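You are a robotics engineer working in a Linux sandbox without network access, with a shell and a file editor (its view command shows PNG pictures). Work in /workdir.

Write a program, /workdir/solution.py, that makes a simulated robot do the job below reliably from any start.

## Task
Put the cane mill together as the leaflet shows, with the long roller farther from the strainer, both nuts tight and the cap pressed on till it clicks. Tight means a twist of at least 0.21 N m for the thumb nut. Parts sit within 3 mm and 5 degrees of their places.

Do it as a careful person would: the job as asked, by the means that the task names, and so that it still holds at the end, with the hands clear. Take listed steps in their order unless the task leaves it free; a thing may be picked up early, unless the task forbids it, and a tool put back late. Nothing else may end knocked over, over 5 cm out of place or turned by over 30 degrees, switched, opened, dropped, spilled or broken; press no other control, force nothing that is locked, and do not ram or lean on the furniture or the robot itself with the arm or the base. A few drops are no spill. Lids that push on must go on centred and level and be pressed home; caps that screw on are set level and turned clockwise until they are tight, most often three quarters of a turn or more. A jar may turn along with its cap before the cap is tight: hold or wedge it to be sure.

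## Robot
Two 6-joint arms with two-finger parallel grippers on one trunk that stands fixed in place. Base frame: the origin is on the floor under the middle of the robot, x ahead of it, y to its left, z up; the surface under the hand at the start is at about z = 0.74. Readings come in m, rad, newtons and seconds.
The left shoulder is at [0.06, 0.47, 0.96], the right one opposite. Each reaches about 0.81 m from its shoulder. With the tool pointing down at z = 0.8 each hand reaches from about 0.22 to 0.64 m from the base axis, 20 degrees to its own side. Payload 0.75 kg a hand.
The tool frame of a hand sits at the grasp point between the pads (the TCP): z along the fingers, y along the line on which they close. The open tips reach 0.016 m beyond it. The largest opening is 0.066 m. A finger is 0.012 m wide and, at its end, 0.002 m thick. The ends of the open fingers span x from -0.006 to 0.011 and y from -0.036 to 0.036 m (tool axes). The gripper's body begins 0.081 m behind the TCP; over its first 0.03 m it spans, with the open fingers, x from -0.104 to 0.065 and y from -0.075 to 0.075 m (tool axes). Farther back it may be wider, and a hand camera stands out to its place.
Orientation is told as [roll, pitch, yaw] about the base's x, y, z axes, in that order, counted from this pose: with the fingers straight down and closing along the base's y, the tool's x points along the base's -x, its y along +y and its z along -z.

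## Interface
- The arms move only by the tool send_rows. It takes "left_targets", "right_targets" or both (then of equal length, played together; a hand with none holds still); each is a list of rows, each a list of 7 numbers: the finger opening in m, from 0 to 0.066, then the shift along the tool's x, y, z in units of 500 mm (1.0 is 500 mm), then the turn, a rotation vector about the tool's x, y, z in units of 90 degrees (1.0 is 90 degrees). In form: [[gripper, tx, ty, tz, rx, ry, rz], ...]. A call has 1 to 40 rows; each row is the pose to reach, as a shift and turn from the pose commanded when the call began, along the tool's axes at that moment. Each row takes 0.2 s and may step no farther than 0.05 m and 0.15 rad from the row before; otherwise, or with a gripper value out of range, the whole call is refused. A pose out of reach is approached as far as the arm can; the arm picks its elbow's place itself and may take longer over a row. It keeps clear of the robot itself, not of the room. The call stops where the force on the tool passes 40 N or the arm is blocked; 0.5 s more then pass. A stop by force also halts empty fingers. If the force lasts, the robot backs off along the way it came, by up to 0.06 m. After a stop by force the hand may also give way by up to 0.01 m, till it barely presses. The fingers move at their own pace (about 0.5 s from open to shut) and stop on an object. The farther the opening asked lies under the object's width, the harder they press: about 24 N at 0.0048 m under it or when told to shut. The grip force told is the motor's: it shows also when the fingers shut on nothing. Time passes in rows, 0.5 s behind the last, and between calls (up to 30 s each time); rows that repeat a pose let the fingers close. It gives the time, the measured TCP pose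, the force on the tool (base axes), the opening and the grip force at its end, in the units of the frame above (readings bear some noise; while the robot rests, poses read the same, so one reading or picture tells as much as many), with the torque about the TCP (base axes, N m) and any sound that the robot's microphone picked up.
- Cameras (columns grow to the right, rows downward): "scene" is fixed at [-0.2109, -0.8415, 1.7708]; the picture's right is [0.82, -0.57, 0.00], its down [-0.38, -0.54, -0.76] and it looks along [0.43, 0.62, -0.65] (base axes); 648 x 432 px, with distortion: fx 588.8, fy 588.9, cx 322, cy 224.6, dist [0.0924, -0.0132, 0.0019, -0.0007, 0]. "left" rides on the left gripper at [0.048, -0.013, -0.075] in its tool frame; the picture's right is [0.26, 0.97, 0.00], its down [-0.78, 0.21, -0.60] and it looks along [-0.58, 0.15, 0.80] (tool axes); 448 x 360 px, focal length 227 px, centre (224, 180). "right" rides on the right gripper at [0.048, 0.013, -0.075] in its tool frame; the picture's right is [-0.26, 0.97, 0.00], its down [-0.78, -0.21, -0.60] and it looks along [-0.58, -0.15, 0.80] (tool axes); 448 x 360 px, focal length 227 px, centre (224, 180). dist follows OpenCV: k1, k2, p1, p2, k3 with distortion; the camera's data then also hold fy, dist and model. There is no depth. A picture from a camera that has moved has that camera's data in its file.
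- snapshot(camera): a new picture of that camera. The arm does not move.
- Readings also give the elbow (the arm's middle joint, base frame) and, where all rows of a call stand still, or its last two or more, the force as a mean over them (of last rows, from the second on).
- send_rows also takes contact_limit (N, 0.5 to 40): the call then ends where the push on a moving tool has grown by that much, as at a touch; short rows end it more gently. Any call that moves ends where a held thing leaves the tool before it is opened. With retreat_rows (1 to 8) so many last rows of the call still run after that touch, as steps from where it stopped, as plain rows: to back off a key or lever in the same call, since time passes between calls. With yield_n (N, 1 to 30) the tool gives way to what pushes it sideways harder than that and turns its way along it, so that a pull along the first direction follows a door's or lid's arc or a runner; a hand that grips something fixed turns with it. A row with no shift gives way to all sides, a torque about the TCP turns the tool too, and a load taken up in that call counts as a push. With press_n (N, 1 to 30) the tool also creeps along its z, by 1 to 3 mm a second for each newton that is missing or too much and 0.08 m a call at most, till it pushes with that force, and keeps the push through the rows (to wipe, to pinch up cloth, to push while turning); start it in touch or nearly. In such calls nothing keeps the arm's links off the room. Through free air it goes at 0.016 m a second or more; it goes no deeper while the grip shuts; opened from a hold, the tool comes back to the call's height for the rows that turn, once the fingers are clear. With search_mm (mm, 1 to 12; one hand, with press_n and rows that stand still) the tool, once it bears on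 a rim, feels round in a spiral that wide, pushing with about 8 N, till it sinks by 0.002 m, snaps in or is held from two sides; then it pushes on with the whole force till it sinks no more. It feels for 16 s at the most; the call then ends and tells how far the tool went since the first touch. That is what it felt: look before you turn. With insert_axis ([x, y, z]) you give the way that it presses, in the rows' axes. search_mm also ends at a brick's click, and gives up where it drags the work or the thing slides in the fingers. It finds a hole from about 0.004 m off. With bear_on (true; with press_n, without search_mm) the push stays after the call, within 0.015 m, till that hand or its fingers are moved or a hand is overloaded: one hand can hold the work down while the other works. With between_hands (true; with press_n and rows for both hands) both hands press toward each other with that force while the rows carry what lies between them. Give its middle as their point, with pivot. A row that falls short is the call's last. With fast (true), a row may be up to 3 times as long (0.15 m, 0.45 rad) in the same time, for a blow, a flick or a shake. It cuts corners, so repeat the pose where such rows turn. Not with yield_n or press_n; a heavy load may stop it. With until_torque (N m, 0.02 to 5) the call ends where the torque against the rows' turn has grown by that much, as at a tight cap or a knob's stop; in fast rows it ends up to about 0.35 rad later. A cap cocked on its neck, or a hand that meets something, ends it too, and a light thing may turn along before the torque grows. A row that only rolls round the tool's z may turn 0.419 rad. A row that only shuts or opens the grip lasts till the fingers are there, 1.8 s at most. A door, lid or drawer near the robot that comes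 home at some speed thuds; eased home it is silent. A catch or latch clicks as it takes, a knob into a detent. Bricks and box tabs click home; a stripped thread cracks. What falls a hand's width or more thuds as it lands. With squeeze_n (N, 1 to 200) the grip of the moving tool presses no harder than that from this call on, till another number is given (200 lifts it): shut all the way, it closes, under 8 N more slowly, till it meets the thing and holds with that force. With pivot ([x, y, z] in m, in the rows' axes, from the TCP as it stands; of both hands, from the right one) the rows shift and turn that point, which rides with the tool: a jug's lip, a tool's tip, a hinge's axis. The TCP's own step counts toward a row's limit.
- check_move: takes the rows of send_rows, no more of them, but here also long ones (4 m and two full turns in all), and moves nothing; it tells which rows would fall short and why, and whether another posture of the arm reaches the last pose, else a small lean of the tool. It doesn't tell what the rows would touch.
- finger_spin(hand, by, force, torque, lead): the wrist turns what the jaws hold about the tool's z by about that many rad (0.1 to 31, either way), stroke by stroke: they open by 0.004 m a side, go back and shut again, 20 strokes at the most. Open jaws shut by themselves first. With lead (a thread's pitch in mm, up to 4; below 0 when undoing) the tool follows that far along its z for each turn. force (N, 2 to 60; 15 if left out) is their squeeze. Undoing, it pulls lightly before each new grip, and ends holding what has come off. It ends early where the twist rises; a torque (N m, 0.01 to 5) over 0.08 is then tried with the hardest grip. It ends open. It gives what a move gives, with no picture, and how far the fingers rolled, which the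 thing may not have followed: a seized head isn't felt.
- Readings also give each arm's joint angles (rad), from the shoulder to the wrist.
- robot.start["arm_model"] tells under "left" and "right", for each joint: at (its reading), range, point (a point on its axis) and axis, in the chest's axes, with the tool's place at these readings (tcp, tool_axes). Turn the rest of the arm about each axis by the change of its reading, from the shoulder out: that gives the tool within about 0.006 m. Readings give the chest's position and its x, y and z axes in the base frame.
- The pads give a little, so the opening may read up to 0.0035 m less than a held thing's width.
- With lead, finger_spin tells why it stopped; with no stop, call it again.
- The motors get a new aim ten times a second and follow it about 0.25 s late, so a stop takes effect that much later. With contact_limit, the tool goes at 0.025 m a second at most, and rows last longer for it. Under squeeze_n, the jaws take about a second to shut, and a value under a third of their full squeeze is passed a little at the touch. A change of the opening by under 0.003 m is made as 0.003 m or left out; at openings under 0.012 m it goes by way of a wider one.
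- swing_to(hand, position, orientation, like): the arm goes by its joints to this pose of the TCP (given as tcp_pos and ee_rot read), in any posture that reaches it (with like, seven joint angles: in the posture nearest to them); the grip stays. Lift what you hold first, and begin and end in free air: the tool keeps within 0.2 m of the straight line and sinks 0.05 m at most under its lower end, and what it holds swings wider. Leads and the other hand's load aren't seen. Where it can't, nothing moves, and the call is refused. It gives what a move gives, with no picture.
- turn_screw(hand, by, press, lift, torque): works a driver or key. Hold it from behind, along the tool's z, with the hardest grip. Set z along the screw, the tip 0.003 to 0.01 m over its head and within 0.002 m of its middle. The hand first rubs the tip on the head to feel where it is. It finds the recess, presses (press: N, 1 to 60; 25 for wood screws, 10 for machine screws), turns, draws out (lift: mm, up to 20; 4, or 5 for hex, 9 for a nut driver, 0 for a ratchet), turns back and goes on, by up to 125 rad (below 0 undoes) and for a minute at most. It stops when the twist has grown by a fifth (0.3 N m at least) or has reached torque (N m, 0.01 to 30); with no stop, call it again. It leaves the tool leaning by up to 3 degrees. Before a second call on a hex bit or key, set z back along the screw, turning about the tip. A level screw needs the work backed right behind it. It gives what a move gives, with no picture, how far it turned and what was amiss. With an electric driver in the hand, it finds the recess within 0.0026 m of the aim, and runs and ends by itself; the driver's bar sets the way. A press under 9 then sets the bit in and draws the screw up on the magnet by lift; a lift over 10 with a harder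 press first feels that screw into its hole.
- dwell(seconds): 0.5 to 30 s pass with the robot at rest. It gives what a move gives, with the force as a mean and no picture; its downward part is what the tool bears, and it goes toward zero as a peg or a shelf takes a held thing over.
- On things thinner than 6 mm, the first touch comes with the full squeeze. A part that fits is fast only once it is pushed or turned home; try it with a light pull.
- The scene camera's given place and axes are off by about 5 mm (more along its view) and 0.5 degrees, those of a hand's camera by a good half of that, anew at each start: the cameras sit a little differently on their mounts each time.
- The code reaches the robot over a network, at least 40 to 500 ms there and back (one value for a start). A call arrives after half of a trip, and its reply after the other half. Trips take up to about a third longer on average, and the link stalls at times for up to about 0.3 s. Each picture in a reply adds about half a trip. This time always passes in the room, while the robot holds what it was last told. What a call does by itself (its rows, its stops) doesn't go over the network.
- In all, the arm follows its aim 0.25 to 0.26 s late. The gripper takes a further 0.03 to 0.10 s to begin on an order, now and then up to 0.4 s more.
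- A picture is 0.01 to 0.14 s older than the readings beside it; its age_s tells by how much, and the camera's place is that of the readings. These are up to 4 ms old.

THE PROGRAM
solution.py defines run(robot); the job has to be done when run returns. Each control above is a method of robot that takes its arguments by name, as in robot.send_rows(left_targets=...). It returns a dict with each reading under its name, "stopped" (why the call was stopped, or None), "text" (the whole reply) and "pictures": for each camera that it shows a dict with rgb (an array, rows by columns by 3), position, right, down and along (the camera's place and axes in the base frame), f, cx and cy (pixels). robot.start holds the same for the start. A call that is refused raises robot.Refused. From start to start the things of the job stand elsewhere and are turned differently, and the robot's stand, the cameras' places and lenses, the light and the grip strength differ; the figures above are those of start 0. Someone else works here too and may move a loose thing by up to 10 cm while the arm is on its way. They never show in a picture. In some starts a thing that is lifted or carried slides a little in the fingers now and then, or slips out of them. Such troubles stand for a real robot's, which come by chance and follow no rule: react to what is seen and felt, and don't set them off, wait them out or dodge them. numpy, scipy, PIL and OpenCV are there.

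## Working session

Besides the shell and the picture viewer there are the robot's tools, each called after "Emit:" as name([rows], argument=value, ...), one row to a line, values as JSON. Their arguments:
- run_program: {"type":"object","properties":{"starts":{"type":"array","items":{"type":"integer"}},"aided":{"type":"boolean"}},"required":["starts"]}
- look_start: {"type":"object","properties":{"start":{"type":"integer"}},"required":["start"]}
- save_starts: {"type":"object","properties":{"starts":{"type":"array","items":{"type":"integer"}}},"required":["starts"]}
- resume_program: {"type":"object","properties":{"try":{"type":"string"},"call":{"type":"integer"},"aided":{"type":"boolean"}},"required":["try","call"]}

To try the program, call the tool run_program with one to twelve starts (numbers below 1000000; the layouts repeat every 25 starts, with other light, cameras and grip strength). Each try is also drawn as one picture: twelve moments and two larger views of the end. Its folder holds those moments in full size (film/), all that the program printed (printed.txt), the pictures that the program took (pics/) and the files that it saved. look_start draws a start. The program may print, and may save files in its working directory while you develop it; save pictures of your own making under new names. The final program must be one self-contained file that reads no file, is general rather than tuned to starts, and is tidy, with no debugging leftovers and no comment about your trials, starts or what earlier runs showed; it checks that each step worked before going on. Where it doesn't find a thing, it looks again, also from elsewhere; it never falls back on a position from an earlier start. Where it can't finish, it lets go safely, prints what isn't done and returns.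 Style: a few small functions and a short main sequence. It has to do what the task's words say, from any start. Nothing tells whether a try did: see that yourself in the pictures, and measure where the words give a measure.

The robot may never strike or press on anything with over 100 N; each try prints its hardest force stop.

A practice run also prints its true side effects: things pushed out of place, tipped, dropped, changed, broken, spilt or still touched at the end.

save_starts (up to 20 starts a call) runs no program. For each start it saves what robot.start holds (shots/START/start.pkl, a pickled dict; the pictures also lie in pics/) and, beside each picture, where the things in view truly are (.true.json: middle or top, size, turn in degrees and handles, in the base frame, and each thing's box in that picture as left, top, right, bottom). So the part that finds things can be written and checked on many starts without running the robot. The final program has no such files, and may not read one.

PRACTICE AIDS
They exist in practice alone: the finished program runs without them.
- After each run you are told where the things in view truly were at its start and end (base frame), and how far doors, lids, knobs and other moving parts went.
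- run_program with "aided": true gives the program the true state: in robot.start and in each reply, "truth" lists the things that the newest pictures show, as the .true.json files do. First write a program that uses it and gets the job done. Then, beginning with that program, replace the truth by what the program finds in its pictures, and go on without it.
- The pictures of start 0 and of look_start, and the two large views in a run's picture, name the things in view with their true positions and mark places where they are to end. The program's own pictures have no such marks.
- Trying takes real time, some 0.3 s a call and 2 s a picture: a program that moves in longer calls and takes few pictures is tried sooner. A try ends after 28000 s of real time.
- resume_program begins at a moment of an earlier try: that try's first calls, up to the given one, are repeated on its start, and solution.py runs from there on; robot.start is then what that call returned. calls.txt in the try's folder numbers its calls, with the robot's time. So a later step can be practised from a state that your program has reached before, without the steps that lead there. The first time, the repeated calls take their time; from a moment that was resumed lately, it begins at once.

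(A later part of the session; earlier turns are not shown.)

```bash
cd /workdir; cat src/i_cell.py src/j_find.py src/l_survey.py
```

```text
# ---------------------------------------------------------------- the work place

class Seat:
    """A part's place in the mill, the heights over it at which the part may catch, the height to let go at (mm),
    and the roller whose shaft it goes over."""

    def __init__(self, kind, place, gates, drop=3.5, shaft=None):
        self.kind, self.place, self.gates, self.drop = kind, pose(np.array(place) * MM), np.array(gates) * MM, drop * MM
        self.rise, self.shaft = self.gates[0] + 0.012, shaft


SEATS = ([Seat("bush", (0, y, 47), [11], 9) for y in (SEAT_Y, -SEAT_Y)] + [Seat("strainer", (-46.2, -71.9, 31.7), [12])]
         + [Seat(SHORT, (0, -SEAT_Y, 50.3), [16.5]), Seat(LONG, (0, SEAT_Y, 50.3), [16.5])]
         + [Seat("guide", (-51, 0, 43.6), [15]), Seat("bridge", (0, 0, 136), [70, 25])]
         + [Seat("bush", (0, SEAT_Y, 135.9), [70, 59], 15, LONG), Seat("bush", (0, -SEAT_Y, 135.9), [42], 15, SHORT)]
         + [Seat("nut", (0, y, 146.6), [14], 10) for y in (POST_Y, -POST_Y)]
         + [Seat("gear", (0, SEAT_Y, 156), [49.5, 39], 5, LONG), Seat("gear", (0, -SEAT_Y, 156), [21.6], 5.5, SHORT)]
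         + [Seat("crank", (0, SEAT_Y, 178), [27.5, 17], 5.5, LONG), Seat("cap", (0, SEAT_Y, 195), [10.5], 7, LONG)])
KEYED, THREAD = ("gear", "crank"), 7.5 * MM


class Part:
    """A part as it was last seen or left, with how sure its turn is. A nut's height is the thread that it has yet to run down."""

    def __init__(self, kind, T, tumbled=False):
        self.kind, self.pose, self.tumbled, self.seat, self.sureness, self.height = kind, T, tumbled, None, 0.0, THREAD

    @property
    def shape(self):
        return SHAPES[self.kind].at(self.pose)


def lookalikes(kind, T, tumbled=False):
    """The poses that a part may truly have when it seems from afar to have this one."""
    twists = {"gear": np.arange(-45, 45, 7.5), "nut": (0, -12, 12), LONG: range(-45, 45, 15), SHORT: range(-45, 45, 15)}.get(kind, (0,))
    poses = [T @ pose(yaw=np.radians(twist)) for twist in twists]
    poses += [T @ pose(rotation=about(1, droop)) for droop in (0.07, 0.14) if kind == "crank"]
    flipped = pose(UP * edge_points(SHAPES[kind])[:, 2].max(), about(0, np.pi))
    return poses + [twisted @ flipped for twisted in poses if tumbled and kind in ("bush", "nut", "cap", "gear")]


class Cell:
    """The two arms and what is known of the things on the table."""

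    def __init__(self, robot):
        self.arms = [Arm(robot, side) for side in ("left", "right")]
        self.busy, self.hold = self.arms[1], None
        self.mill, self.table, self.area, self.parts, self.fixtures = None, None, None, [], []
        self.setbacks, self.dice, self.tumbled = 0, np.random.default_rng(0), set()

    def whim(self):
        """A chance share in a choice's score, so that a way that fails is not tried over and over."""
        return self.dice.uniform(0, 0.12 * self.setbacks)

    def loose(self, kind):
        return [part for part in self.parts if part.kind == kind and not part.seat]

    def seated(self, kind):
        return [part for part in self.parts if part.kind == kind and part.seat]

    def occupant(self, seat):
        return next((part for part in self.parts if part.seat is seat), None)

    def lose(self, part):
        """Forgets a part that has fallen from the fingers or from its seat, and may lie any way up."""
        self.parts.remove(part)
        self.tumbled.add(part.kind)

    def missing(self):
        return list((collections.Counter(seat.kind for seat in SEATS) - collections.Counter(part.kind for part in self.parts)).elements())

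    def on_mill(self, part):
        return np.all(np.abs(apply(inverse(self.mill), part.pose[:3, 3])[:2] - TRAY.mean(0) * MM) < np.ptp(TRAY, axis=0) * MM / 2)

    def shapes(self, without=None):
        return [UNKNOWN if self.mill is None else BASE.at(self.mill)] + [part.shape for part in self.parts if part is not without]

    def terrain(self, without=None, besides=()):
        return Terrain([STAND, *besides] + self.fixtures + self.shapes(without))

    def assembly(self, without=None):
        """The mill as far as it is built, in its own frame."""
        return sum((part.shape.at(inverse(self.mill)) for part in self.parts if part.seat and part is not without), BASE)

    def goals(self, seat):
        """The poses in which a part fits a seat."""
        T = self.mill @ seat.place
        for shaft in self.seated(seat.shaft):
            T[:3, :3] = shaft.pose[:3, :3]
        return spins(T, 4) if seat.kind in KEYED else turns_of(seat.kind, T, 2 * HEADINGS)

    def spots(self, part, tilt):
        """Poses in which a part, so tilted, would lie on the table and clear of the other things."""
        balls = load_balls(SHAPES[part.kind])
        attitudes = [about(2, 2 * np.pi * k / HEADINGS) @ about(1, side) for side in {tilt, -tilt} for k in range(HEADINGS)]
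        points = [balls[:, :3] @ R.T for R in attitudes]
        places = np.stack(np.meshgrid(*(np.arange(low, high, 0.045) for low, high in zip(*self.area))), -1).reshape(-1, 2)
        terrain, spots = self.terrain(part), []
        for R, body in zip(attitudes, points):
            middle = (body.min(0) + body.max(0)) / 2
            free = terrain.gaps(np.c_[places, np.full(len(places), TABLE_Z + 0.02)][:, None] + (body - middle)[::3] * [1, 1, 0]).min(1) > 0.0199
            spots += [pose([*place - middle[:2], TABLE_Z - body[:, 2].min()], R) for place in places[free]]
        return np.array(spots)

    def travel(self, arm, T, terrain, load=None, rungs=RUNGS[1:]):
        """Rises, crosses over and comes down to a tool pose, by the way that keeps clearest."""
        risk, across, descent = arm.route(T, terrain, load, rungs)
        if rungs[0]: P(' travel risk %.1f' % risk, len(across), len(descent))  # dbg
        arm.follow(across, pace=0.6 if arm.burden else 0.8 if descent else 0.95)
        if descent or (load is None and arm.opening < OPEN):
            arm.follow(descent, OPEN if load is None else None)

    def park(self, arm):
        self.travel(arm, pose([0.3, arm.shoulder[1] * 0.95, 1.08], aimed(0, 0.2)), self.terrain(), rungs=RUNGS)

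    def use(self, arm):
        if self.busy is not arm:
            self.park(self.busy)
        self.busy = arm

    def sight_mill(self, view, guess, cover=None, doubt=1.0, without=None):
        """Where this arm, in this posture, sees the mill."""
        T, found, count = fit(self.assembly(without), guess, [view], np.repeat([0.003, 0.008], 3) * doubt, cover, search=5 * (doubt > 0.5), reaches=(4, 3, 2))
        note('mill', self.busy, view, 'base', T, found, self); self.found = found  # dbg
        if found < 0.25 and count > 150 and doubt > 0.5:
            raise Setback("the mill is not where it was")
        return T if found > 0.25 and count > 40 else guess

    def sight_part(self, view, part, guesses, doubt, search):
        """Finds a loose part anew from close by, or else forgets it."""
        near = [other.shape for other in self.parts if other is not part and np.linalg.norm(other.pose[:3, 3] - part.pose[:3, 3]) < 0.2]
        sway, terrain = 0.008 if abs(np.cos(tilt_of(part.pose))) > 0.995 else 0.08, self.terrain(part)
        T, found, _ = max((fit(SHAPES[part.kind], guess, [view], [doubt, doubt, 0.004, sway, sway, 8 * doubt], sum(near, BASE.at(self.mill)),
                               search=search, reaches=(6, 4, 3, 2)) for guess in guesses),
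                          key=lambda result: result[1] * terrain.bears(SHAPES[part.kind].at(result[0])) ** 0.5
                          * (1 + 0.04 * result[0][:3, 2] @ part.pose[:3, 2]))
        note('table', self.busy, view, part.kind, T, found, self)  # dbg
        P(' see', mm(difference(T, part.pose)), 'f %.2f' % found)  # dbg
        if found < 0.42 - FAINTNESS.get(part.kind, 0):
            self.parts.remove(part)
            raise Setback(f"the {part.kind} is not where it was")
        part.pose = T

    def sight_turn(self, view, part, seen, cover=Shape()):
        """Measures how a seated roller or gear is turned, weighed against what was seen before. Gives its pose as the arm sees it."""
        place, others = seen @ inverse(self.mill) @ part.pose, self.assembly(part).at(seen) + cover
        period = np.pi / 2 if part.kind in SHAFT_ENDS else np.pi / 6
        T, found, count = max((fit(SHAFT_ENDS.get(part.kind, SHAPES[part.kind]), place @ pose(yaw=yaw), [view],
                                   [0.0007, 0.0007, 0.001, 0.001, 0.001, 0.15], others, search=2, reaches=(3, 2, 2))
                               for yaw in np.arange(-3, 3) * period / 6), key=lambda result: result[1])
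        P('  turn', part.kind, mm(difference(T, place)), 'f %.2f' % found, count, 'yaw %.0f' % np.degrees(yaw_of(T))); truth(part)  # dbg
        note('shaft', self.busy, view, part.kind, T, found, self)  # dbg
        if found < 0.45 or count < 25:
            return place
        turn, weight = yaw_of(inverse(place) @ T), count * (found - 0.4)
        change = wrap(turn, period)
        change *= weight / (weight + part.sureness) if abs(change) < 0.2 else weight > part.sureness
        part.pose, part.sureness = part.pose @ pose(yaw=change), min(0.7 * part.sureness + weight, 20)
        return T @ pose(yaw=change - turn)

    def sight_shafts(self, view, seen):
        for roller in (self.seated(LONG) + self.seated(SHORT)) * len(self.seated("bridge")):
            self.sight_turn(view, roller, seen)


# ---------------------------------------------------------------- finding things in many pictures at once

# Means and spreads of lightness, red over green, yellow over blue (logarithms against the table's) and of roughness.
COLOURS = {"table": [(-0.05, 0.005, 0.015, 0.1), (0.1, 0.025, 0.04, 0.2)],
           "steel": [(-0.4, -0.025, -0.05, 0.5), (0.3, 0.035, 0.075, 0.35)],
           "black": [(-1.5, -0.05, -0.12, 0.6), (0.4, 0.04, 0.06, 0.4)],
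           "green": [(-0.9, -0.65, -0.11, 0.5), (0.4, 0.2, 0.07, 0.5)],
           "red": [(-0.75, 1.0, 0.45, 0.5), (0.35, 0.3, 0.17, 0.5)],
           "bronze": [(-0.6, 0.22, 0.55, 0.5), (0.5, 0.12, 0.22, 0.5)]}
PAINT = {"bridge": "green", "crank": "green", "gear": "black", "nut": "black", "bush": "bronze", "cap": "red"}
LOOKS_ALIKE = {"guide": 2 * np.pi, "crank": 2 * np.pi, "bridge": np.pi, "gear": np.pi / 2}
OVERHEAD = View({"rgb": np.zeros((480, 480, 3), np.uint8), "f": 1000, "cx": 240, "cy": 240}, pose(UP, np.diag([1, -1, -1])))


def traits(view):
    """Each pixel's share in the colours and the way its edge would run if level, weighted by how steeply it looks down."""
    flat = np.float32((np.stack(np.meshgrid(*map(np.arange, view.mask.shape[::-1])), -1) - view.centre) / view.focal)
    rays = np.float32(np.dstack([flat, np.ones(view.mask.shape)]) @ view.camera[:3, :3].T)
    weight = np.maximum(-unit(rays)[..., 2], 0) ** 4 * ~view.mask / (view.eye[2] - TABLE_Z) ** 2
    ground = view.eye + rays * (TABLE_Z - view.eye[2]) / np.minimum(rays[..., 2:], -1e-3)
    rgb = cv2.GaussianBlur(view.rgb.astype(np.float32), (0, 0), 0.6) + 4
    dx, dy = (slope * SLOPE_UNIT for slope in view.slopes)
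    energy = np.sum(dx * dx + dy * dy, -1)
    rough = cv2.GaussianBlur(energy / (energy + 0.04 ** 2), (0, 0), 1.5)
    samples = rgb[(weight > 0) & (rough < 0.3) & (np.abs(ground[..., 0] - 0.5) < 0.2) & (np.abs(ground[..., 1]) < 0.48)]
    if len(samples) < 3000:
        samples, weight = rgb.reshape(-1, 3), 0 * weight
    warmth = samples[:, 0] - samples[:, 2]
    tints = np.log(rgb / np.median(samples[warmth >= np.median(warmth)], 0)) @ [[1 / 3, 1, 0.5], [1 / 3, -1, 0.5], [1 / 3, 0, -1]]
    shares = np.dstack([(1 + np.sum(((np.dstack([tints, rough]) - mean) / spread) ** 2, -1) / 6) ** -5 / np.prod(spread)
                        for mean, spread in COLOURS.values()])
    right, down, along = view.camera[0, :3] + 1j * view.camera[1, :3]
    doubled = np.sum((dx * (right - flat[..., :1] * along) + dy * (down - flat[..., 1:] * along)) ** 2, -1)
    doubled *= energy / (energy + 0.07 ** 2) / (np.abs(doubled) + 1e-12)
    layers = np.concatenate([shares / shares.sum(-1, keepdims=True), np.dstack([doubled.real, doubled.imag, np.ones_like(weight)])], -1, dtype=np.float32)
    return cv2.pyrDown(layers * np.float32(500 * np.minimum(weight, 60))[..., None]).astype(np.int16)


def inner_points(shape, count):
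    """Points spread through a shape's solids."""
    corners = edge_points(shape)
    points = np.random.default_rng(0).uniform(corners.min(0), corners.max(0), (30 * count, 3))
    inside = np.any(np.all(np.c_[points, np.ones(len(points))] @ shape.solids.transpose(0, 2, 1) < -0.0005, 2), 0)
    return points[inside][:count]


def attitudes(shape, tilts, sides=1, period=2 * np.pi):
    """Rotations in families: a shape tilted (degrees) to so many sides, each with the yaws to try; on end they repeat by the period."""
    radius = np.linalg.norm(np.ptp(edge_points(shape), axis=0)) / 2
    return [(about(1, np.radians(tilt)) @ about(2, 2 * np.pi * side / sides), np.arange(0, 2 * np.pi if tilt % 180 else period, 0.01 / radius))
            for tilt in tilts for side in range(sides if tilt % 180 else 1)]


class Volume:
    """What the views agree on, at each point of the room over the table."""
    CELL, CORNER, SIZE = np.array([3, 3, 4]) * MM, np.array([0.13, -0.66, TABLE_Z]), (240, 440)

    def __init__(self, views, height):
        self.views, images = views, [traits(view) for view in views]
        self.layers = np.zeros((len(COLOURS) + 2, *self.SIZE, int(height / self.CELL[2]) + 1), np.int8)
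        for level in range(self.layers.shape[-1]):
            total = np.zeros((*self.SIZE, len(self.layers) + 1), np.float32)
            for view, image in zip(views, images):
                plane = np.c_[[0, self.CELL[1], 0], [self.CELL[0], 0, 0], self.CORNER + level * self.CELL * UP - view.eye]
                matrix = np.diag([0.5, 0.5, 1]) @ view.lens @ view.camera[:3, :3].T @ plane
                total += cv2.warpPerspective(image, matrix, self.SIZE[::-1], flags=cv2.INTER_LINEAR | cv2.WARP_INVERSE_MAP)
            self.layers[..., level] = np.moveaxis(100 * total[..., :-1] / (total[..., -1:] + 150), -1, 0)
        bare = cv2.morphologyEx((self.layers[0, ..., 0] > 50).astype(np.uint8), cv2.MORPH_OPEN, np.ones((9, 9), np.uint8))
        border = max(cv2.findContours(bare, cv2.RETR_EXTERNAL, cv2.CHAIN_APPROX_SIMPLE)[0], key=cv2.contourArea)
        self.table = np.argwhere(cv2.fillConvexPoly(np.zeros_like(bare), cv2.convexHull(border), 1)) * self.CELL[:2] + self.CORNER[:2]

    def read(self, layer, places, offsets):
        """A layer's values (0 to 1) at each offset (columns) from each place (rows)."""
        cells, steps = (np.rint(points / self.CELL).astype(np.int32) for points in (places - self.CORNER, offsets))
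        _, _, width, height = self.layers.shape
        columns = ((cells[:, 0] * width + cells[:, 1]) * height)[:, None] + (steps[:, 0] * width + steps[:, 1]) * height
        return np.take(self.layers[layer], columns + np.clip(cells[:, 2:] + steps[:, 2], 0, height - 1), mode="clip") * np.float32(0.01)

    def explain(self, shape, colour):
        """Fades a colour around a thing that accounts for it."""
        corners = np.rint((edge_points(shape) - self.CORNER) / self.CELL).astype(np.int32)[:, 1::-1]
        area = cv2.fillConvexPoly(np.zeros(self.SIZE, np.uint8), cv2.convexHull(corners.copy()), 1)
        self.layers[list(COLOURS).index(colour), cv2.dilate(area, np.ones((7, 7), np.uint8)) > 0] //= 3

    def search(self, shape, colour, families, terrain, count, places):
        """The likeliest poses, best first, of a shape that rests on the terrain."""
        layer, body = list(COLOURS).index(colour), inner_points(shape, 40)
        middle, hull, found = body.mean(0), load_balls(shape)[:, :3], []
        places = np.c_[places, terrain.heights(places)]
        paint = self.read(layer, places, np.outer(np.arange(4, 40, 8) * MM, UP)).max(1)
        coarse = np.all(np.rint((places - self.CORNER) / self.CELL)[:, :2] % 2 == 0, 1)
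        places = places[(paint > 0.25) & (coarse | (len(families) == 1))]
        for tilted, yaws in families:
            feet = (hull - middle) @ tilted.T
            feet = feet[np.argsort(feet[:, 2])][::1 + len(feet) // 80]
            T = pose(-tilted @ middle - feet[0] * UP, tilted)
            edges, normals, _ = outline(shape.at(T), OVERHEAD, spacing=4)
            edges, normals = edges[::1 + len(edges) // 70], normals[::1 + len(edges) // 70] @ [1, -1j]
            for R in about(2, yaws):
                at = np.c_[places[:, :2], terrain.rest(places, (feet - feet[0] * UP) @ R.T)]
                paint = self.read(layer, at, apply(T, body) @ R.T).mean(1)
                at, paint = at[paint > 0.2], paint[paint > 0.2]
                doubled = (normals * (R[0, 0] + 1j * R[1, 0])) ** 2 / len(edges)
                scores = paint * (0.15 * paint + self.read(-2, at, edges @ R.T) @ doubled.real + self.read(-1, at, edges @ R.T) @ doubled.imag)
                found += [(scores[i], pose(at[i], R) @ T) for i in peaks(at, scores, count)]
        ends = np.array([apply(T, [hull.min(0), hull.max(0)]).ravel() for _, T in found])
        return [found[i] for i in peaks(ends, np.array([score for score, _ in found]), count, 0.03)]


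def best_views(views, T, count, others=Shape()):
    """The views that show most of a place, from nearest and steepest."""
    points = T[:3, 3] + np.r_[np.c_[0.025 * polygon(6), np.zeros(6)], [0.03 * UP]]

    def worth(view):
        sight = view.eye - T[:3, 3]
        shown = view.shows(view.project(points)) & ~hidden(others.solids, view.eye, points)
        return shown.mean() ** 2 * (sight @ view.camera[:3, 2] < 0) * sight[2] / (sight @ sight)
    return sorted(views, key=worth)[-count:]


def find_mill(views):
    """Where one arm's views show the mill, and how well it fits there."""
    volume = Volume(views, 0.06)
    guesses = volume.search(BASE, "steel", attitudes(BASE, [0]), Terrain([]), 8, volume.table[::3])
    fits = [fit(BASE, T, [view], [0.01] * 3 + [0.05] * 3, search=15, reaches=(8, 6, 4, 2))
            for _, T in guesses for view in best_views(views, T, 2)]
    T, found, _ = max(fits, key=lambda result: result[1] * min(result[2], 150), default=(pose(), 0, 0))
    return pose([*T[:2, 3], TABLE_Z], yaw=yaw_of(T)), found


def find_fixtures(volume, mill):
    """The leaflet, which stands behind the mill, and the rollers' holder."""
    ground, fixtures = Terrain([BASE.at(mill)]), []
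    behind = volume.table[volume.table[:, 0] > mill[0, 3] + 0.1]
    for score, T in volume.search(LEAFLET_FOOT, "steel", [(np.eye(3), np.arange(-0.6, 0.6, 0.03))], ground, 1, behind):
        fixtures += [LEAFLET.at(T)] * int(score > 0.12)
    free = volume.table[Terrain(fixtures).heights(volume.table) < TABLE_Z + 0.001]
    for score, T in volume.search(HOLDER, "bronze", attitudes(HOLDER, [0], period=np.pi), ground, 1, free):
        fixtures += [HOLDER.at(T)] * int(score > 0.25)
    return fixtures, free


HINT_SWAY = 0.03


def find_part(volume, kind, terrain, others, places, fallen, hints=()):
    """Where a part of this kind shows best, upright or also fallen, and how well it fits there."""
    shape, sides = SHAPES[kind], 4 if kind in ("guide", "bridge", "crank") else 1
    middle, guesses, matches = pose(inner_points(shape, 40).mean(0)), [(0.3, T, HINT_SWAY) for T in hints], [(0, pose(), 0)]
    for tilts, sway, count in [([0], 0.01, 6), (range(60, 121, 10) if kind in ROLLERS else range(15, 181, 15), 0.15, 14)][:1 + fallen]:
        families = attitudes(shape, tilts, sides, LOOKS_ALIKE.get(kind, 0.01))
        guesses += [(score, T, sway) for score, T in volume.search(shape, PAINT.get(kind, "steel"), families, terrain, count, places)]
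    for score, T, sway in guesses:
        T, found, count = fit(shape.at(inverse(middle)), T @ middle, best_views(volume.views, T @ middle, 5, others),
                              [0.006, 0.006, 0.003, sway, sway, 0.15], others, search=4, reaches=(4, 3, 2))
        found *= min(1, count / 60) * (1 if sway == HINT_SWAY else terrain.bears(shape.at(T @ inverse(middle))))
        matches.append((found * score ** 0.25 * (1 - sway), T @ inverse(middle), found))
    find_part.matches = matches  # dbg
    return max(matches, key=lambda match: match[0])[1:]


def longest(rollers, views, others):
    """Which of these rollers' poses shows the long one's shaft best."""
    end = loft(square(5.1), [(1, 128), (1, 144.7)]) + PIN
    return np.argmax([fit(end, T, best_views(views, T @ pose(0.13 * UP), 5, others), [0.002] * 3 + [0.01, 0.01, 0.3], others, search=2)[1]
                      for T in rollers])


# ---------------------------------------------------------------- taking stock

# Where each hand looks over the table from: its reach (m), its heading toward the middle, its tilt and its spin (degrees).
LOOKOUTS = [(0.27, 12, -5, 0), (0.27, 52, -5, 0), (0.38, 70, 3, 0), (0.38, 44, 3, 0), (0.38, 16, 3, 0), (0.5, 28, 10, 0), (0.5, 54, 14, 0),
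            (0.65, 56, 33, 170), (0.65, 34, 33, 170), (0.65, 10, 33, 170)]
# Views of one place: the distance (m), the heading against the straight way, the least tilt and the spin (rad).
MILL_VIEWS = [(0.3, 0.7, 0.25, 0.5), (0.27, 0, 0.3, 1), (0.26, 0, 0.45, 0), (0.27, 0, 0.3, -1), (0.3, -0.7, 0.25, -0.5), (0.36, 0, 0.6, 0)]
STEEP_VIEWS = [(0.26, 0.9, 0, 0), (0.26, 0, -0.3, 0), (0.26, -0.9, 0, 0), (0.26, -0.2, 0.1, 1.5), (0.26, 0, 0.1, 2.8)]
PLAINEST = ["bridge", "crank", "gear", "bush", "cap", "strainer", SHORT, LONG, "guide", "nut"]


def tour(cell, arm, tools):
    """Takes a picture from each tool pose, keeping above all that may stand on the table."""
    cell.use(arm)
    terrain, shots = Terrain([STAND, UNKNOWN] + cell.fixtures + cell.shapes()), []
    for T in tools:
        with contextlib.suppress(Setback):
            cell.travel(arm, T, terrain, rungs=RUNGS)
        shots.append(arm.snapshot())
    if arm.mount is arm.given_mount:
        find_mount(arm, [picture for picture, _ in shots])
    return [arm.view(*shot) for shot in shots]


def look_round(cell, arm):
    tools, inward, swerve = [], -np.sign(arm.shoulder[1]), cell.dice.uniform(-0.15, 0.15) * (cell.mill is not None or cell.setbacks > 0)
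    for reach, *angles in LOOKOUTS:
        heading, tilt, spin = np.radians(angles) * [inward, 1, inward] + [swerve, 0, 0]
        tools.append(pose(arm.shoulder * [1, 1, 0] + about(2, heading) @ [reach, 0, 1.03], aimed(heading, tilt) @ about(2, spin)))
    return tour(cell, arm, tools)


def look_closely(cell, arm, target, choices):
    terrain, (x, y, _), tools = Terrain([UNKNOWN] + cell.fixtures + cell.shapes()), arm.outward(pose(target)), []
    for distance, heading, tilt, spin in choices:
        axes = aimed(np.full(10, np.arctan2(y, x) + heading), tilt + 0.1 * np.arange(10)) @ about(2, spin)
        options = np.array([pose(target - R @ apply(arm.mount, unit(np.array([0, -0.3, 1])) * distance), R) for R in axes])
        options = raised(options, np.maximum(0.045 - terrain.clearance(options, gripper_balls(OPEN)), 0))
        tools += list(options[arm.ease(arm.backward(options)) > 0.4][:1])
    return tour(cell, arm, tools)


def nearest_arms(cell, place):
    return sorted(cell.arms, key=lambda arm: np.linalg.norm(place - arm.shoulder) - 0.08 * (arm is cell.busy))


def find_bearings(cell):
    """Finds the mill and learns the arms' errors from it. Gives the views taken."""
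    rounds = [look_round(cell, arm) for arm in cell.arms]
    mill, found = max(map(find_mill, rounds), key=lambda sight: sight[1])
    P('mill seen', mm(mill[:2, 3]), mm(yaw_of(mill)), found)  # dbg
    if found < 0.4:
        raise Setback("the mill is nowhere to be seen")
    views = sum(rounds + [look_closely(cell, arm, apply(mill, 0.05 * UP), MILL_VIEWS) for arm in cell.arms[::-1]], [])
    cell.mill = calibrate(cell.arms, views, mill)
    return views


def unexplained(cell, views):
    """The room as the views show it, with all known things faded."""
    volume = Volume(views, max(edge_points(shape)[:, 2].max() for shape in cell.shapes()) - TABLE_Z + 0.02)
    for shape, kind in zip(cell.shapes(), ["base"] + [part.kind for part in cell.parts]):
        volume.explain(shape, PAINT.get(kind, "steel"))
    if cell.table is None:
        cell.fixtures, cell.table = find_fixtures(volume, cell.mill)
    for shape in cell.fixtures:
        volume.explain(shape, "bronze")
    return volume


def identify(cell, views, seat=None):
    """Finds the missing parts in the views, first those that stand plainly upright. What is in doubt gets a closer look."""
    volume, rollers = unexplained(cell, views), {LONG, SHORT} <= set(cell.missing())

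    def find(room, kind, places, fallen):
        hints = [raised(T, height) for height in (0, 0.008) for T in cell.goals(seat)[:1]] if seat and seat.kind == kind else []
        return find_part(room, SHORT if rollers and kind == LONG else kind, cell.terrain(), sum(cell.shapes(), Shape()), places, fallen, hints)

    for fallen, least in ((False, 0.58), (False, 0.48), (True, 0.48), (True, 0.48)):
        for kind in sorted(cell.missing(), key=lambda kind: (fallen and kind not in ROLLERS, PLAINEST.index(kind))):
            T, found = find(volume, kind, cell.table, fallen)
            P(' found', kind, fallen, 'f %.2f' % found, mm(T[:3, 3]), round(np.degrees(tilt_of(T))))  # dbg
            if found > (0.3 if fallen else least):
                volume.explain(SHAPES[kind].at(T), PAINT.get(kind, "steel"))
            if fallen and 0.3 < found < 0.6:
                middle = edge_points(SHAPES[kind].at(T)).mean(0)
                closer = unexplained(cell, best_views(views, T, 3) + look_closely(cell, nearest_arms(cell, middle)[0], middle, STEEP_VIEWS))
                T, found = find(closer, kind, cell.table[np.linalg.norm(cell.table - middle[:2], axis=1) < 0.06], True)
                P('  closer', 'f %.2f' % found, mm(T[:3, 3]), round(np.degrees(tilt_of(T))))  # dbg
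            if found > least - FAINTNESS.get(kind, 0) * fallen:
                cell.parts.append(Part(kind, T, fallen or kind in cell.tumbled))
    if rollers and len(both := cell.loose(LONG) + cell.loose(SHORT)) == 2:
        long = longest([part.pose for part in both], views, BASE.at(cell.mill))
        both[long].kind, both[1 - long].kind = LONG, SHORT


def survey(cell):
    views = find_bearings(cell)
    identify(cell, views)
    if cell.missing():
        identify(cell, sum((look_round(cell, arm) for arm in cell.arms), views[-12:]))
    places = np.array([part.pose[:2, 3] for part in cell.parts] + [cell.mill[:2, 3]])
    cell.area = np.maximum(places.min(0), [0.25, -0.5]), np.minimum(places.max(0), [0.58, 0.5])


def recheck(cell, views, place):
    """Follows the mill if it has moved, and forgets the loose parts near a place that are no longer there."""
    assembly, doubt = cell.assembly(), [0.004, 0.004, 0.001, 0.002, 0.002, 0.02]
    T, found, count = fit(assembly, cell.mill, best_views(views, cell.mill, 3), doubt, search=8)
    if count > 200 and found < 0.3 and (sight := find_mill(views))[1] > 0.45:
        T, found, count = fit(assembly, sight[0], best_views(views, sight[0], 3), doubt, search=8)
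    P(' recheck mill', mm(difference(T, cell.mill)), 'f %.2f' % found, count)  # dbg
    if count > 400 and found > 0.4 and np.linalg.norm(difference(T, cell.mill) / np.repeat([0.003, 0.02], 3)) > 1:
        change = pose([*T[:2, 3], TABLE_Z], yaw=yaw_of(T)) @ inverse(cell.mill)
        cell.mill = change @ cell.mill
        for part in cell.parts:
            part.pose = change @ part.pose if part.seat else part.pose
    for part in [part for part in cell.parts if not part.seat and np.linalg.norm((part.pose[:3, 3] - place)[:2]) < 0.12]:
        others = sum(cell.shapes(part), Shape())
        _, found, count = fit(SHAPES[part.kind], part.pose, best_views(views, part.pose, 3, others), [0.003] * 3 + [0.02] * 3, others, search=4)
        if count > 60 and found < 0.35:
            P(' gone', part.kind, found)  # dbg
            cell.parts.remove(part)


def look_about(cell, place, seat=None):
    """Brings what is known up to date near a place."""
    views, place = [], np.r_[place[:2], min(cell.terrain().heights(place[None])[0], TABLE_Z + 0.08)]
    for arm in nearest_arms(cell, place):
        views += look_closely(cell, arm, place, STEEP_VIEWS)
        if len(views) > 2:
            recheck(cell, views, place)
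            if cell.missing():
                identify(cell, views, seat)
            if not cell.missing():
                return
```

```bash
cd /workdir; cat src/k_hold.py src/m_steps.py
```

```text
# ---------------------------------------------------------------- a part in the fingers

LEEWAY = {"bridge": (0.004, 0.003), "guide": (0.008, 0.008), "gear": (0.008, 0.015), "crank": (0.008, 0.015)}
TIP_CORNERS = np.array([[8.6, 0, 16], [-1.2, 0, 16]]) * MM
STRAIGHT = np.zeros(3)


def grasp_for(plan):
    """The planned grasp, on the part as it was last seen, with the fingertips off the ground."""
    part, period = plan.part, 2 * np.pi / SYMMETRY.get(plan.part.kind, 1000)
    T = part.pose @ pose(yaw=period * np.rint(yaw_of(inverse(part.pose) @ plan.start) / period)) @ plan.tool
    return raised(T, max(0, edge_points(part.shape)[:, 2].min() + 0.0012 - apply(T, TIP_CORNERS)[:, 2].min()))


def take(cell, plan):
    """Comes down on a part, looking twice on the way, and lifts it. Stops short if it lies otherwise than planned."""
    arm, part, planned = plan.arm, plan.part, grasp_for(plan)
    height = max(0.045, edge_points(part.shape)[:, 2].max() + 0.03 - planned[2, 3])
    while height > 0.03 and arm.ease(arm.backward(raised(planned, height))) < 0.1:
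        height -= 0.01
    cell.travel(arm, moved(raised(planned, height), -0.004 * arm.outward(planned)), cell.terrain())
    cell.sight_part(arm.look(), part, lookalikes(part.kind, part.pose, part.tumbled), 0.01, 30)
    if np.linalg.norm(difference(grasp_for(plan), planned) / np.repeat([np.clip(0.015 * plan.ease, 0.003, 0.015), 0.25], 3)) > 1:
        cell.setbacks += 0.25
        return None
    arm.glide(raised(grasp_for(plan), 0.012), plan.grip.opening)
    cell.sight_part(arm.look(), part, [part.pose], 0.003, 6)
    grasp = grasp_for(plan)
    for _ in range(3):
        arm.nudge(grasp)
        if np.linalg.norm(apply(arm.tool, PAD) - apply(grasp, PAD)) < 0.002:
            break
    P(' grasp err', mm(difference(arm.tool, grasp))); truth(part)  # dbg
    arm.grip(0, 4)
    cell.hold = Hold(cell, plan)
    cell.hold.lift()
    return cell.hold


class Hold:
    """A part in the fingers. Its goal is given in the world as this arm sees it."""

    def __init__(self, cell, plan):
        self.cell, self.arm, self.part, self.grip, self.meant = cell, plan.arm, plan.part, plan.grip, plan.goal @ plan.tool
        self.pose, self.goal = inverse(self.arm.tool) @ self.part.pose, self.part.pose

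    @property
    def shape(self):
        return SHAPES[self.part.kind].at(self.pose)

    @property
    def error(self):
        return difference(self.arm.tool @ self.pose, self.goal)

    @property
    def firm(self):
        return self.arm.opening == 0 and max(self.grip.width - 0.004, 0.001) < self.arm.width < self.grip.width + 0.004

    def check(self):
        if not self.firm:
            raise Setback(f"the {self.part.kind} is not in the fingers")

    def tool_for(self, height):
        return raised(self.goal, height) @ inverse(self.pose)

    def look(self):
        """Takes a picture and finds in it how the part now sits in the fingers."""
        self.check()
        view, shape = self.arm.look(), SHAPES[self.part.kind]
        camera, view.camera = view.camera, self.arm.mount
        T, found, _ = fit(shape, self.pose, [view], [0.002, 0.0015, 0.002, 0.02, 0.04, 0.02], search=5, reaches=(4, 3, 2))
        if found < 0.55:
            swings = [pose(PAD, about(1, angle)) @ pose(-PAD) @ self.pose for angle in np.arange(-0.48, 0.5, 0.08)]
            wide = max((fit(shape, guess, [view], [0.004, 0.001, 0.004, 0.02, 0.06, 0.02], search=12, reaches=(6, 4, 3, 2)) for guess in swings),
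                       key=lambda result: result[1])
            P('  wide %.2f -> %.2f' % (found, wide[1]))  # dbg
            T, found, _ = wide if wide[1] > found + 0.05 else (T, found, _)
        d = difference(T, self.pose)  # dbg
        if found < .55 or np.abs(d[:3]).max() > .001 or np.abs(d[3:]).max() > .02: P(' hand', mm(d), 'f %.2f' % found, 'w', mm(self.arm.width))  # dbg
        note('hand', self.arm, view, self.part.kind, T, found, self.cell)  # dbg
        self.pose, view.camera = T, camera
        return view

    def lift(self):
        """Lifts the part; if the shoulder does not bring it up, it counts as heavier and the elbow lifts it."""
        self.check()
        self.arm.burden, low = WEIGHTS.get(self.part.kind, 0.0), self.arm.tool[2, 3]
        P(' lift moment %.1f' % self.arm.moment(self.arm.q + self.arm.misreading(self.arm.q), self.arm.burden))  # dbg
        self.arm.follow(self.arm.column(self.arm.q)[1:3])
        if self.arm.tool[2, 3] < low + RUNG:
            self.arm.burden += 2.5
            self.arm.follow(self.arm.column(self.arm.q)[1:3])
        self.look()

    def choose_goal(self, goals, seat=None):
        """Takes the goal that suits the way the part is held, as near as can be to the one meant. Tells whether any does."""
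        arm, tools, (drop, rise, hover) = self.arm, goals @ inverse(self.pose), heights_at(seat)
        q = np.nan_to_num(arm.backward(raised(tools, hover)) - arm.misreading(arm.q))
        merit = merits(arm, self.cell.terrain(self.part), raised(tools, drop), self.grip.opening, rise - drop, 1.5)
        merit = np.minimum(merit, (q[:, 1] - arm.steepest) / 0.04 + 0.3)
        best = np.argmax(np.minimum(merit, 0.6) - np.linalg.norm((tools - self.meant) * [0.4, 0.4, 0.4, 1], axis=(1, 2)))
        P(' goal merit %.2f' % merit[best])  # dbg
        self.goal = goals[best]
        return merit[best] > -0.2

    def hover(self, height):
        """Carries the part to over its goal, at least this high, and as high as it takes to keep well clear."""
        arm, terrain, balls = self.arm, self.cell.terrain(self.part), np.r_[gripper_balls(self.arm.width), load_balls(self.shape)]
        heights = height + np.arange(0, 0.1, 0.004)
        tools = np.array([self.tool_for(h) for h in heights])
        T = tools[np.argmax(np.minimum(terrain.clearance(tools, balls), 0.02) - 0.05 * heights + np.minimum(arm.ease(arm.backward(tools)), 0))]
        self.cell.travel(arm, moved(T, -0.004 * arm.outward(T)), terrain, self.shape)

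    def step(self, height, probe=STRAIGHT, free=True):
        """Brings the part to a height over its goal, shifted and turned by the probe."""
        T = moved(raised(self.goal, height), [*probe[:2], 0], probe[2] * UP) @ inverse(self.pose)
        self.arm.nudge(T, self.pose[:3, 3], LEEWAY.get(self.part.kind, (0.008, 0.05)), free=free)

    def centre(self, height, probe, tries):
        """Comes down to a height in ever shorter steps, till the part is right over its goal."""
        log = []  # dbg
        for count in range(tries):
            error = self.error
            off = np.linalg.norm(error[:2] - probe[:2]) + abs(error[5] - probe[2]) * {"bridge": 0.09, "gear": 0.01, "crank": 0.01}.get(self.part.kind, 0)
            if off < 0.0006 + 0.0001 * count and height - 0.0015 < error[2] < height + 0.002:
                break
            self.step(max(height, 0.6 * height + 0.4 * error[2] - 0.0005), probe)
            log.append(mm(self.error[:3]).tolist())  # dbg
        P(' centre', log, mm(self.error[3:]))  # dbg

    def sink(self, height, probe=STRAIGHT):
        """Lowers the part to a height, with a wiggle if it catches. Tells whether it got there."""
        self.step(height - 0.0025, probe, free=False)
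        log = [mm(self.error[:3]).tolist()]  # dbg
        for size in (0.0012, 0.0022):
            if self.error[2] > height:
                self.arm.wiggle(size, self.pose[:3, 3])
                log.append(mm(self.error[:3]).tolist())  # dbg
        P(' sink', mm(height), log, mm(self.error[3:]))  # dbg
        self.check()
        return self.error[2] <= height

    def release(self):
        self.arm.grip(self.grip.opening - 0.002)
        self.arm.burden, self.cell.hold = 0.0, None
        self.arm.relax()
        self.arm.follow(self.arm.column(self.arm.q)[1:3])

    def put_down(self, spots=()):
        """Sets the part down on one of these spots, or else wherever there is room, upright if it can, or where it was taken."""
        arm = self.arm
        choices = (spots, self.cell.spots(self.part, 0), self.part.pose[None], self.cell.spots(self.part, np.pi / 2))
        if not any(len(goals) and self.choose_goal(goals) for goals in choices):
            self.goal = self.part.pose
        self.cell.travel(arm, arm.true_pose(arm.column(arm.readings_for(self.tool_for(0)))[1]), self.cell.terrain(self.part), self.shape)
        self.look()
        arm.glide(self.tool_for(0.006))
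        arm.glide(self.tool_for(-0.0015), step=0.003, free=False)
        P(' put down', mm(self.goal[:3, 3]), mm(self.error))  # dbg
        self.part.pose = moved(self.goal, [*self.error[:2], 0])
        self.release()
        if 0.5 < tilt_of(self.goal) < 2.6:
            self.cell.lose(self.part)
            look_about(self.cell, self.goal[:3, 3])


# ---------------------------------------------------------------- putting parts in their seats

# Shifts to try where a part catches, with a turn in units of what each kind can bear.
PROBES = np.c_[np.r_[[[0, 0]] * 2, 1.3 * polygon(5)[[0, 2, 4, 1, 3]], 2.6 * polygon(7, 0.4)[[0, 3, 6, 2, 5, 1, 4]]] * MM,
               [0, 0, 1, -1, 0, 2, -2, 0, 1, -1, 0, 1, -1, 0]]
PROBE_TURNS = {"bridge": 0.005, "guide": 0.015, "gear": 0.06, "crank": 0.06}
# What is pressed home: the height of its top, the fingers' opening and their sways (mm), and the forces to try (N).
PRESSES = {"bush": (19, 21, (9, -2, 6), (13, 14, 16, 18)), "crank": (15.7, 19, (5, -2, 3), (12, 14, 16, 18)),
           "gear": (21.8, 19, (5, -2, 3), (8, 10, 12)), "cap": (16.5, 3, (), (13, 16, 19, 22, 25))}


class Insertion:
    """Brings a held part into its seat, by where the hand's camera sees the mill."""

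    def __init__(self, hold, seat, seen):
        self.hold, self.cell, self.seat, self.seen = hold, hold.cell, seat, seen
        if not hold.choose_goal(self.cell.goals(seat), seat):
            raise Setback(f"the {seat.kind} cannot be set in as it is held")
        self.place, self.probes = inverse(self.cell.mill) @ hold.goal, PROBES * [1, 1, PROBE_TURNS.get(seat.kind, 0)]
        hold.goal = self.seen @ self.place

    def look(self):
        hold = self.hold
        view = hold.look()
        cover = hold.shape.at(hold.arm.tool)
        self.seen = self.cell.sight_mill(view, self.seen, cover, 0.05 if self.seat.kind == "bridge" else 1)
        hold.goal = self.seen @ self.place
        if self.seat.shaft:
            shaft = self.cell.sight_turn(view, self.cell.seated(self.seat.shaft)[0], self.seen, cover)
            self.place = self.place @ pose(yaw=wrap(yaw_of(inverse(hold.goal) @ shaft), np.pi / 2) * (self.seat.kind in KEYED))
            hold.goal = self.seen @ self.place
            hold.goal[:2, 3] = apply(shaft, [0, 0, 0.13])[:2]
        P(' mill', mm(difference(self.seen, self.cell.mill))[:3], 'f %.2f' % self.cell.found, 'ERR', mm(self.hold.error))  # dbg

    def approach(self):
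        hold, gate = self.hold, self.seat.gates[0]
        hold.hover(gate + 0.012)
        self.look()
        if hold.error[2] > gate + 0.035:
            hold.step(hold.error[2] - 0.008)
        hold.step(min(hold.error[2] - 0.002, gate + 0.009))
        self.look()

    def thread(self, gate):
        """Gets the part past a height at which it may catch. Gives the probe that did it."""
        hold, depth = self.hold, max(gate - 0.003, self.seat.drop)
        for count, probe in enumerate(self.probes):
            if count:
                hold.arm.relax()
                hold.step(gate + 0.005, probe)
                self.look()
            hold.centre(gate + 0.002, probe, 4 if gate == self.seat.gates[0] else 3)
            truth(hold.part, hold.goal)  # dbg
            if np.linalg.norm(hold.error[:2]) > 0.012 or np.linalg.norm(hold.error[3:5]) > 0.25:
                break
            if hold.sink(depth, probe) and hold.look() and hold.error[2] < depth + 0.0015:
                return probe
        hold.step(self.seat.rise)
        raise Setback(f"the {self.seat.kind} does not go in")

    def mesh(self, other):
        """Turns the held gear, and its roller with it, till its teeth stand over the other gear's gaps."""
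        hold, roller = self.hold, self.cell.seated(self.seat.shaft)[0]
        hold.sink(0.016)
        self.cell.sight_turn(hold.look(), other, self.seen, hold.shape.at(hold.arm.tool))
        turn = wrap(np.pi / 12 - yaw_of(inverse(self.cell.mill) @ other.pose) - yaw_of(self.place), np.pi / 6)
        P(' mesh %.1f' % np.degrees(turn))  # dbg
        self.place, roller.pose = self.place @ pose(yaw=turn), roller.pose @ pose(yaw=turn)
        hold.arm.relax()
        for share in (0.5, 1):
            hold.step(0.013, share * (turn + np.clip(turn, -0.05, 0.05)) * UP)
        hold.goal = hold.goal @ pose(yaw=turn)

    def lower(self, probe):
        """Takes the part down the rest of the way."""
        hold, drop = self.hold, self.seat.drop
        for height in np.linspace(hold.error[2], drop, 1 + int(np.ceil(max(hold.error[2] - drop, 0) / 0.009)))[1:]:
            if not any(hold.sink(height, probe + extra) or hold.error[2] < drop + 0.0015 for extra in self.probes[1:8]):
                hold.step(self.seat.rise)
                raise Setback(f"the {self.seat.kind} does not go down")

    def run(self):
        hold, seat = self.hold, self.seat
        self.approach()
        probe = [self.thread(gate) for gate in seat.gates][-1] * [1, 1, 0]
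        for other in self.cell.seated("gear") if seat.kind == "gear" else ():
            self.mesh(other)
        self.lower(probe)
        if seat.kind == "cap":
            for arm in self.cell.arms:
                arm.clicked = False
            hold.arm.lean(8, hold.pose[:3, 3])
            P(' cap', mm(hold.error)); truth(hold.part, hold.goal)  # dbg
        hold.part.pose, hold.part.seat = self.cell.mill @ self.place, seat
        hold.release()


def inspect(cell, arm, part):
    """A seated part's place and its pose, as the hand's camera sees them. A part that is not there is forgotten."""
    view = arm.look()
    seen = cell.sight_mill(view, cell.mill, part.shape, without=part)
    place, others = seen @ inverse(cell.mill) @ part.pose, cell.assembly(part).at(seen)
    guesses = [raised(T, height) for height in (0, 0.006, 0.012) for T in lookalikes(part.kind, place)]
    T, found, _ = max((fit(SHAPES[part.kind], guess, [view], [0.0007, 0.0007, 0.003, 0.03, 0.03, 0.1], others, search=4) for guess in guesses),
                      key=lambda result: result[1])
    note('placed', arm, view, part.kind, T, found, cell)  # dbg
    P(' placed', mm(difference(T, place)), 'f %.2f %.2f' % (cell.found, found)); truth(part)  # dbg
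    if found < 0.38:
        cell.lose(part)
        raise Setback(f"the {part.kind} is not in its seat")
    if part.kind not in ("bridge", "guide"):
        part.pose = part.pose @ pose(yaw=yaw_of(inverse(place) @ T))
    cell.sight_shafts(view, seen)
    return place, T


def lowest_corner(axes):
    """The point of the fingertips that meets a level face first."""
    weights = np.exp(-(TIP_CORNERS - TIP_CORNERS.mean(0)) @ axes[2] / 0.001)
    return weights @ TIP_CORNERS / weights.sum()


def stand_over(cell, part):
    """Brings a hand over a seated part, from where its fingertips can come down on the part's top. Gives that arm."""
    top, opening, *_ = PRESSES.get(part.kind, (edge_points(SHAPES[part.kind])[:, 2].max() / MM, 30))
    heading, tilt = (angles.ravel() for angles in np.meshgrid(np.arange(HEADINGS) * 2 * np.pi / HEADINGS, np.radians([20, 28, 33, 38, 43, 48])))
    tools = np.array([pose(apply(part.pose, top * MM * UP) - axes @ lowest_corner(axes), axes) for axes in aimed(heading, tilt)])
    terrain, choices = cell.terrain(part, [HANDLE.at(part.pose)] * (part.kind == "crank")), []
    for arm in cell.arms:
        q = np.nan_to_num(arm.backward(tools))
        scores = np.minimum(merits(arm, terrain, tools, opening * MM + 0.004, 0.035), 0.5) - 0.8 * np.abs(tilt - 0.5) - 0.1 * np.abs(q[:, 3])
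        scores += 0.2 * (arm is cell.busy) - 0.03 * np.abs(q - arm.q).sum(1) + cell.whim() * cell.dice.random(len(q))
        choices.append((scores.max(), arm, tools[scores.argmax()]))
    _, arm, T = max(choices, key=lambda choice: choice[0])
    P(' stand over', arm.side, '%.2f tilt %.0f' % (_, np.degrees(np.pi - tilt_of(T))))  # dbg
    cell.use(arm)
    cell.travel(arm, moved(raised(T, 0.035), -0.004 * arm.outward(T)), cell.terrain())
    return arm


def press(arm, T, kind, force):
    """Sets the fingertips down on a part in this pose, toward its high side, leans on it and rises again."""
    (top, opening, sways, _), axes = PRESSES[kind], arm.tool[:3, :3]
    ahead = unit(np.cross(axes[:, 1], UP))
    ahead *= np.sign(ahead @ arm.outward(T))
    point, tip = apply(T, top * MM * UP) + ahead * np.clip(-0.08 * T[:3, 2] @ ahead, -0.005, 0.005) * bool(sways), lowest_corner(axes)
    tool = pose(point - axes @ tip, axes)
    arm.glide(raised(tool, 0.012), max(opening * MM, 0.034 * bool(sways)))
    arm.nudge(raised(tool, 0.006), tip, opening=opening * MM)
    arm.nudge(raised(tool, 0.002), tip)
    arm.nudge(raised(tool, -0.002), tip)
    err = lambda A: mm((apply(A, tip) - point) @ np.c_[ahead, np.cross(UP, ahead), UP]); before = err(arm.tool)  # dbg
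    arm.lean(force, tip, [ahead * sway * MM for sway in sways])
    P(' leant', before, err(arm.tool))  # dbg
    arm.glide(raised(arm.tool, 0.01))
    arm.glide(raised(tool, 0.035), OPEN)


def press_home(cell, part):
    """Presses a part till it is down, or the cap till it clicks, a little harder each time."""
    arm, droop = stand_over(cell, part), 0.06 * (part.kind == "crank")
    for count, force in enumerate(PRESSES[part.kind][3] + (0,)):
        place, T = inspect(cell, arm, part)
        flat = count and (T - place)[2, 3] < 0.0026 + 0.0003 * count and tilt_of(inverse(place) @ T) < 0.026 + 0.007 * count + droop
        if any(hand.clicked for hand in cell.arms) if part.kind == "cap" else flat:
            return
        if force:
            press(arm, T, part.kind, force)
    raise Setback(f"the {part.kind} does not go home")


def check_seated(cell, part):
    """Makes sure that a part has come down in its seat; if not, it counts as loose again."""
    arm = cell.busy if cell.setbacks == 0 else stand_over(cell, part)
    for _ in range(2):
        place, T = inspect(cell, arm, part)
        if (T - place)[2, 3] < 0.003:
            return
        arm = stand_over(cell, part)
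    if part.kind in PRESSES and (T - place)[2, 3] < 0.008 and cell.setbacks < 2:
        return press_home(cell, part)
    part.pose, part.seat = part.pose @ inverse(place) @ T, None
    raise Setback(f"the {part.kind} sits too high")
```

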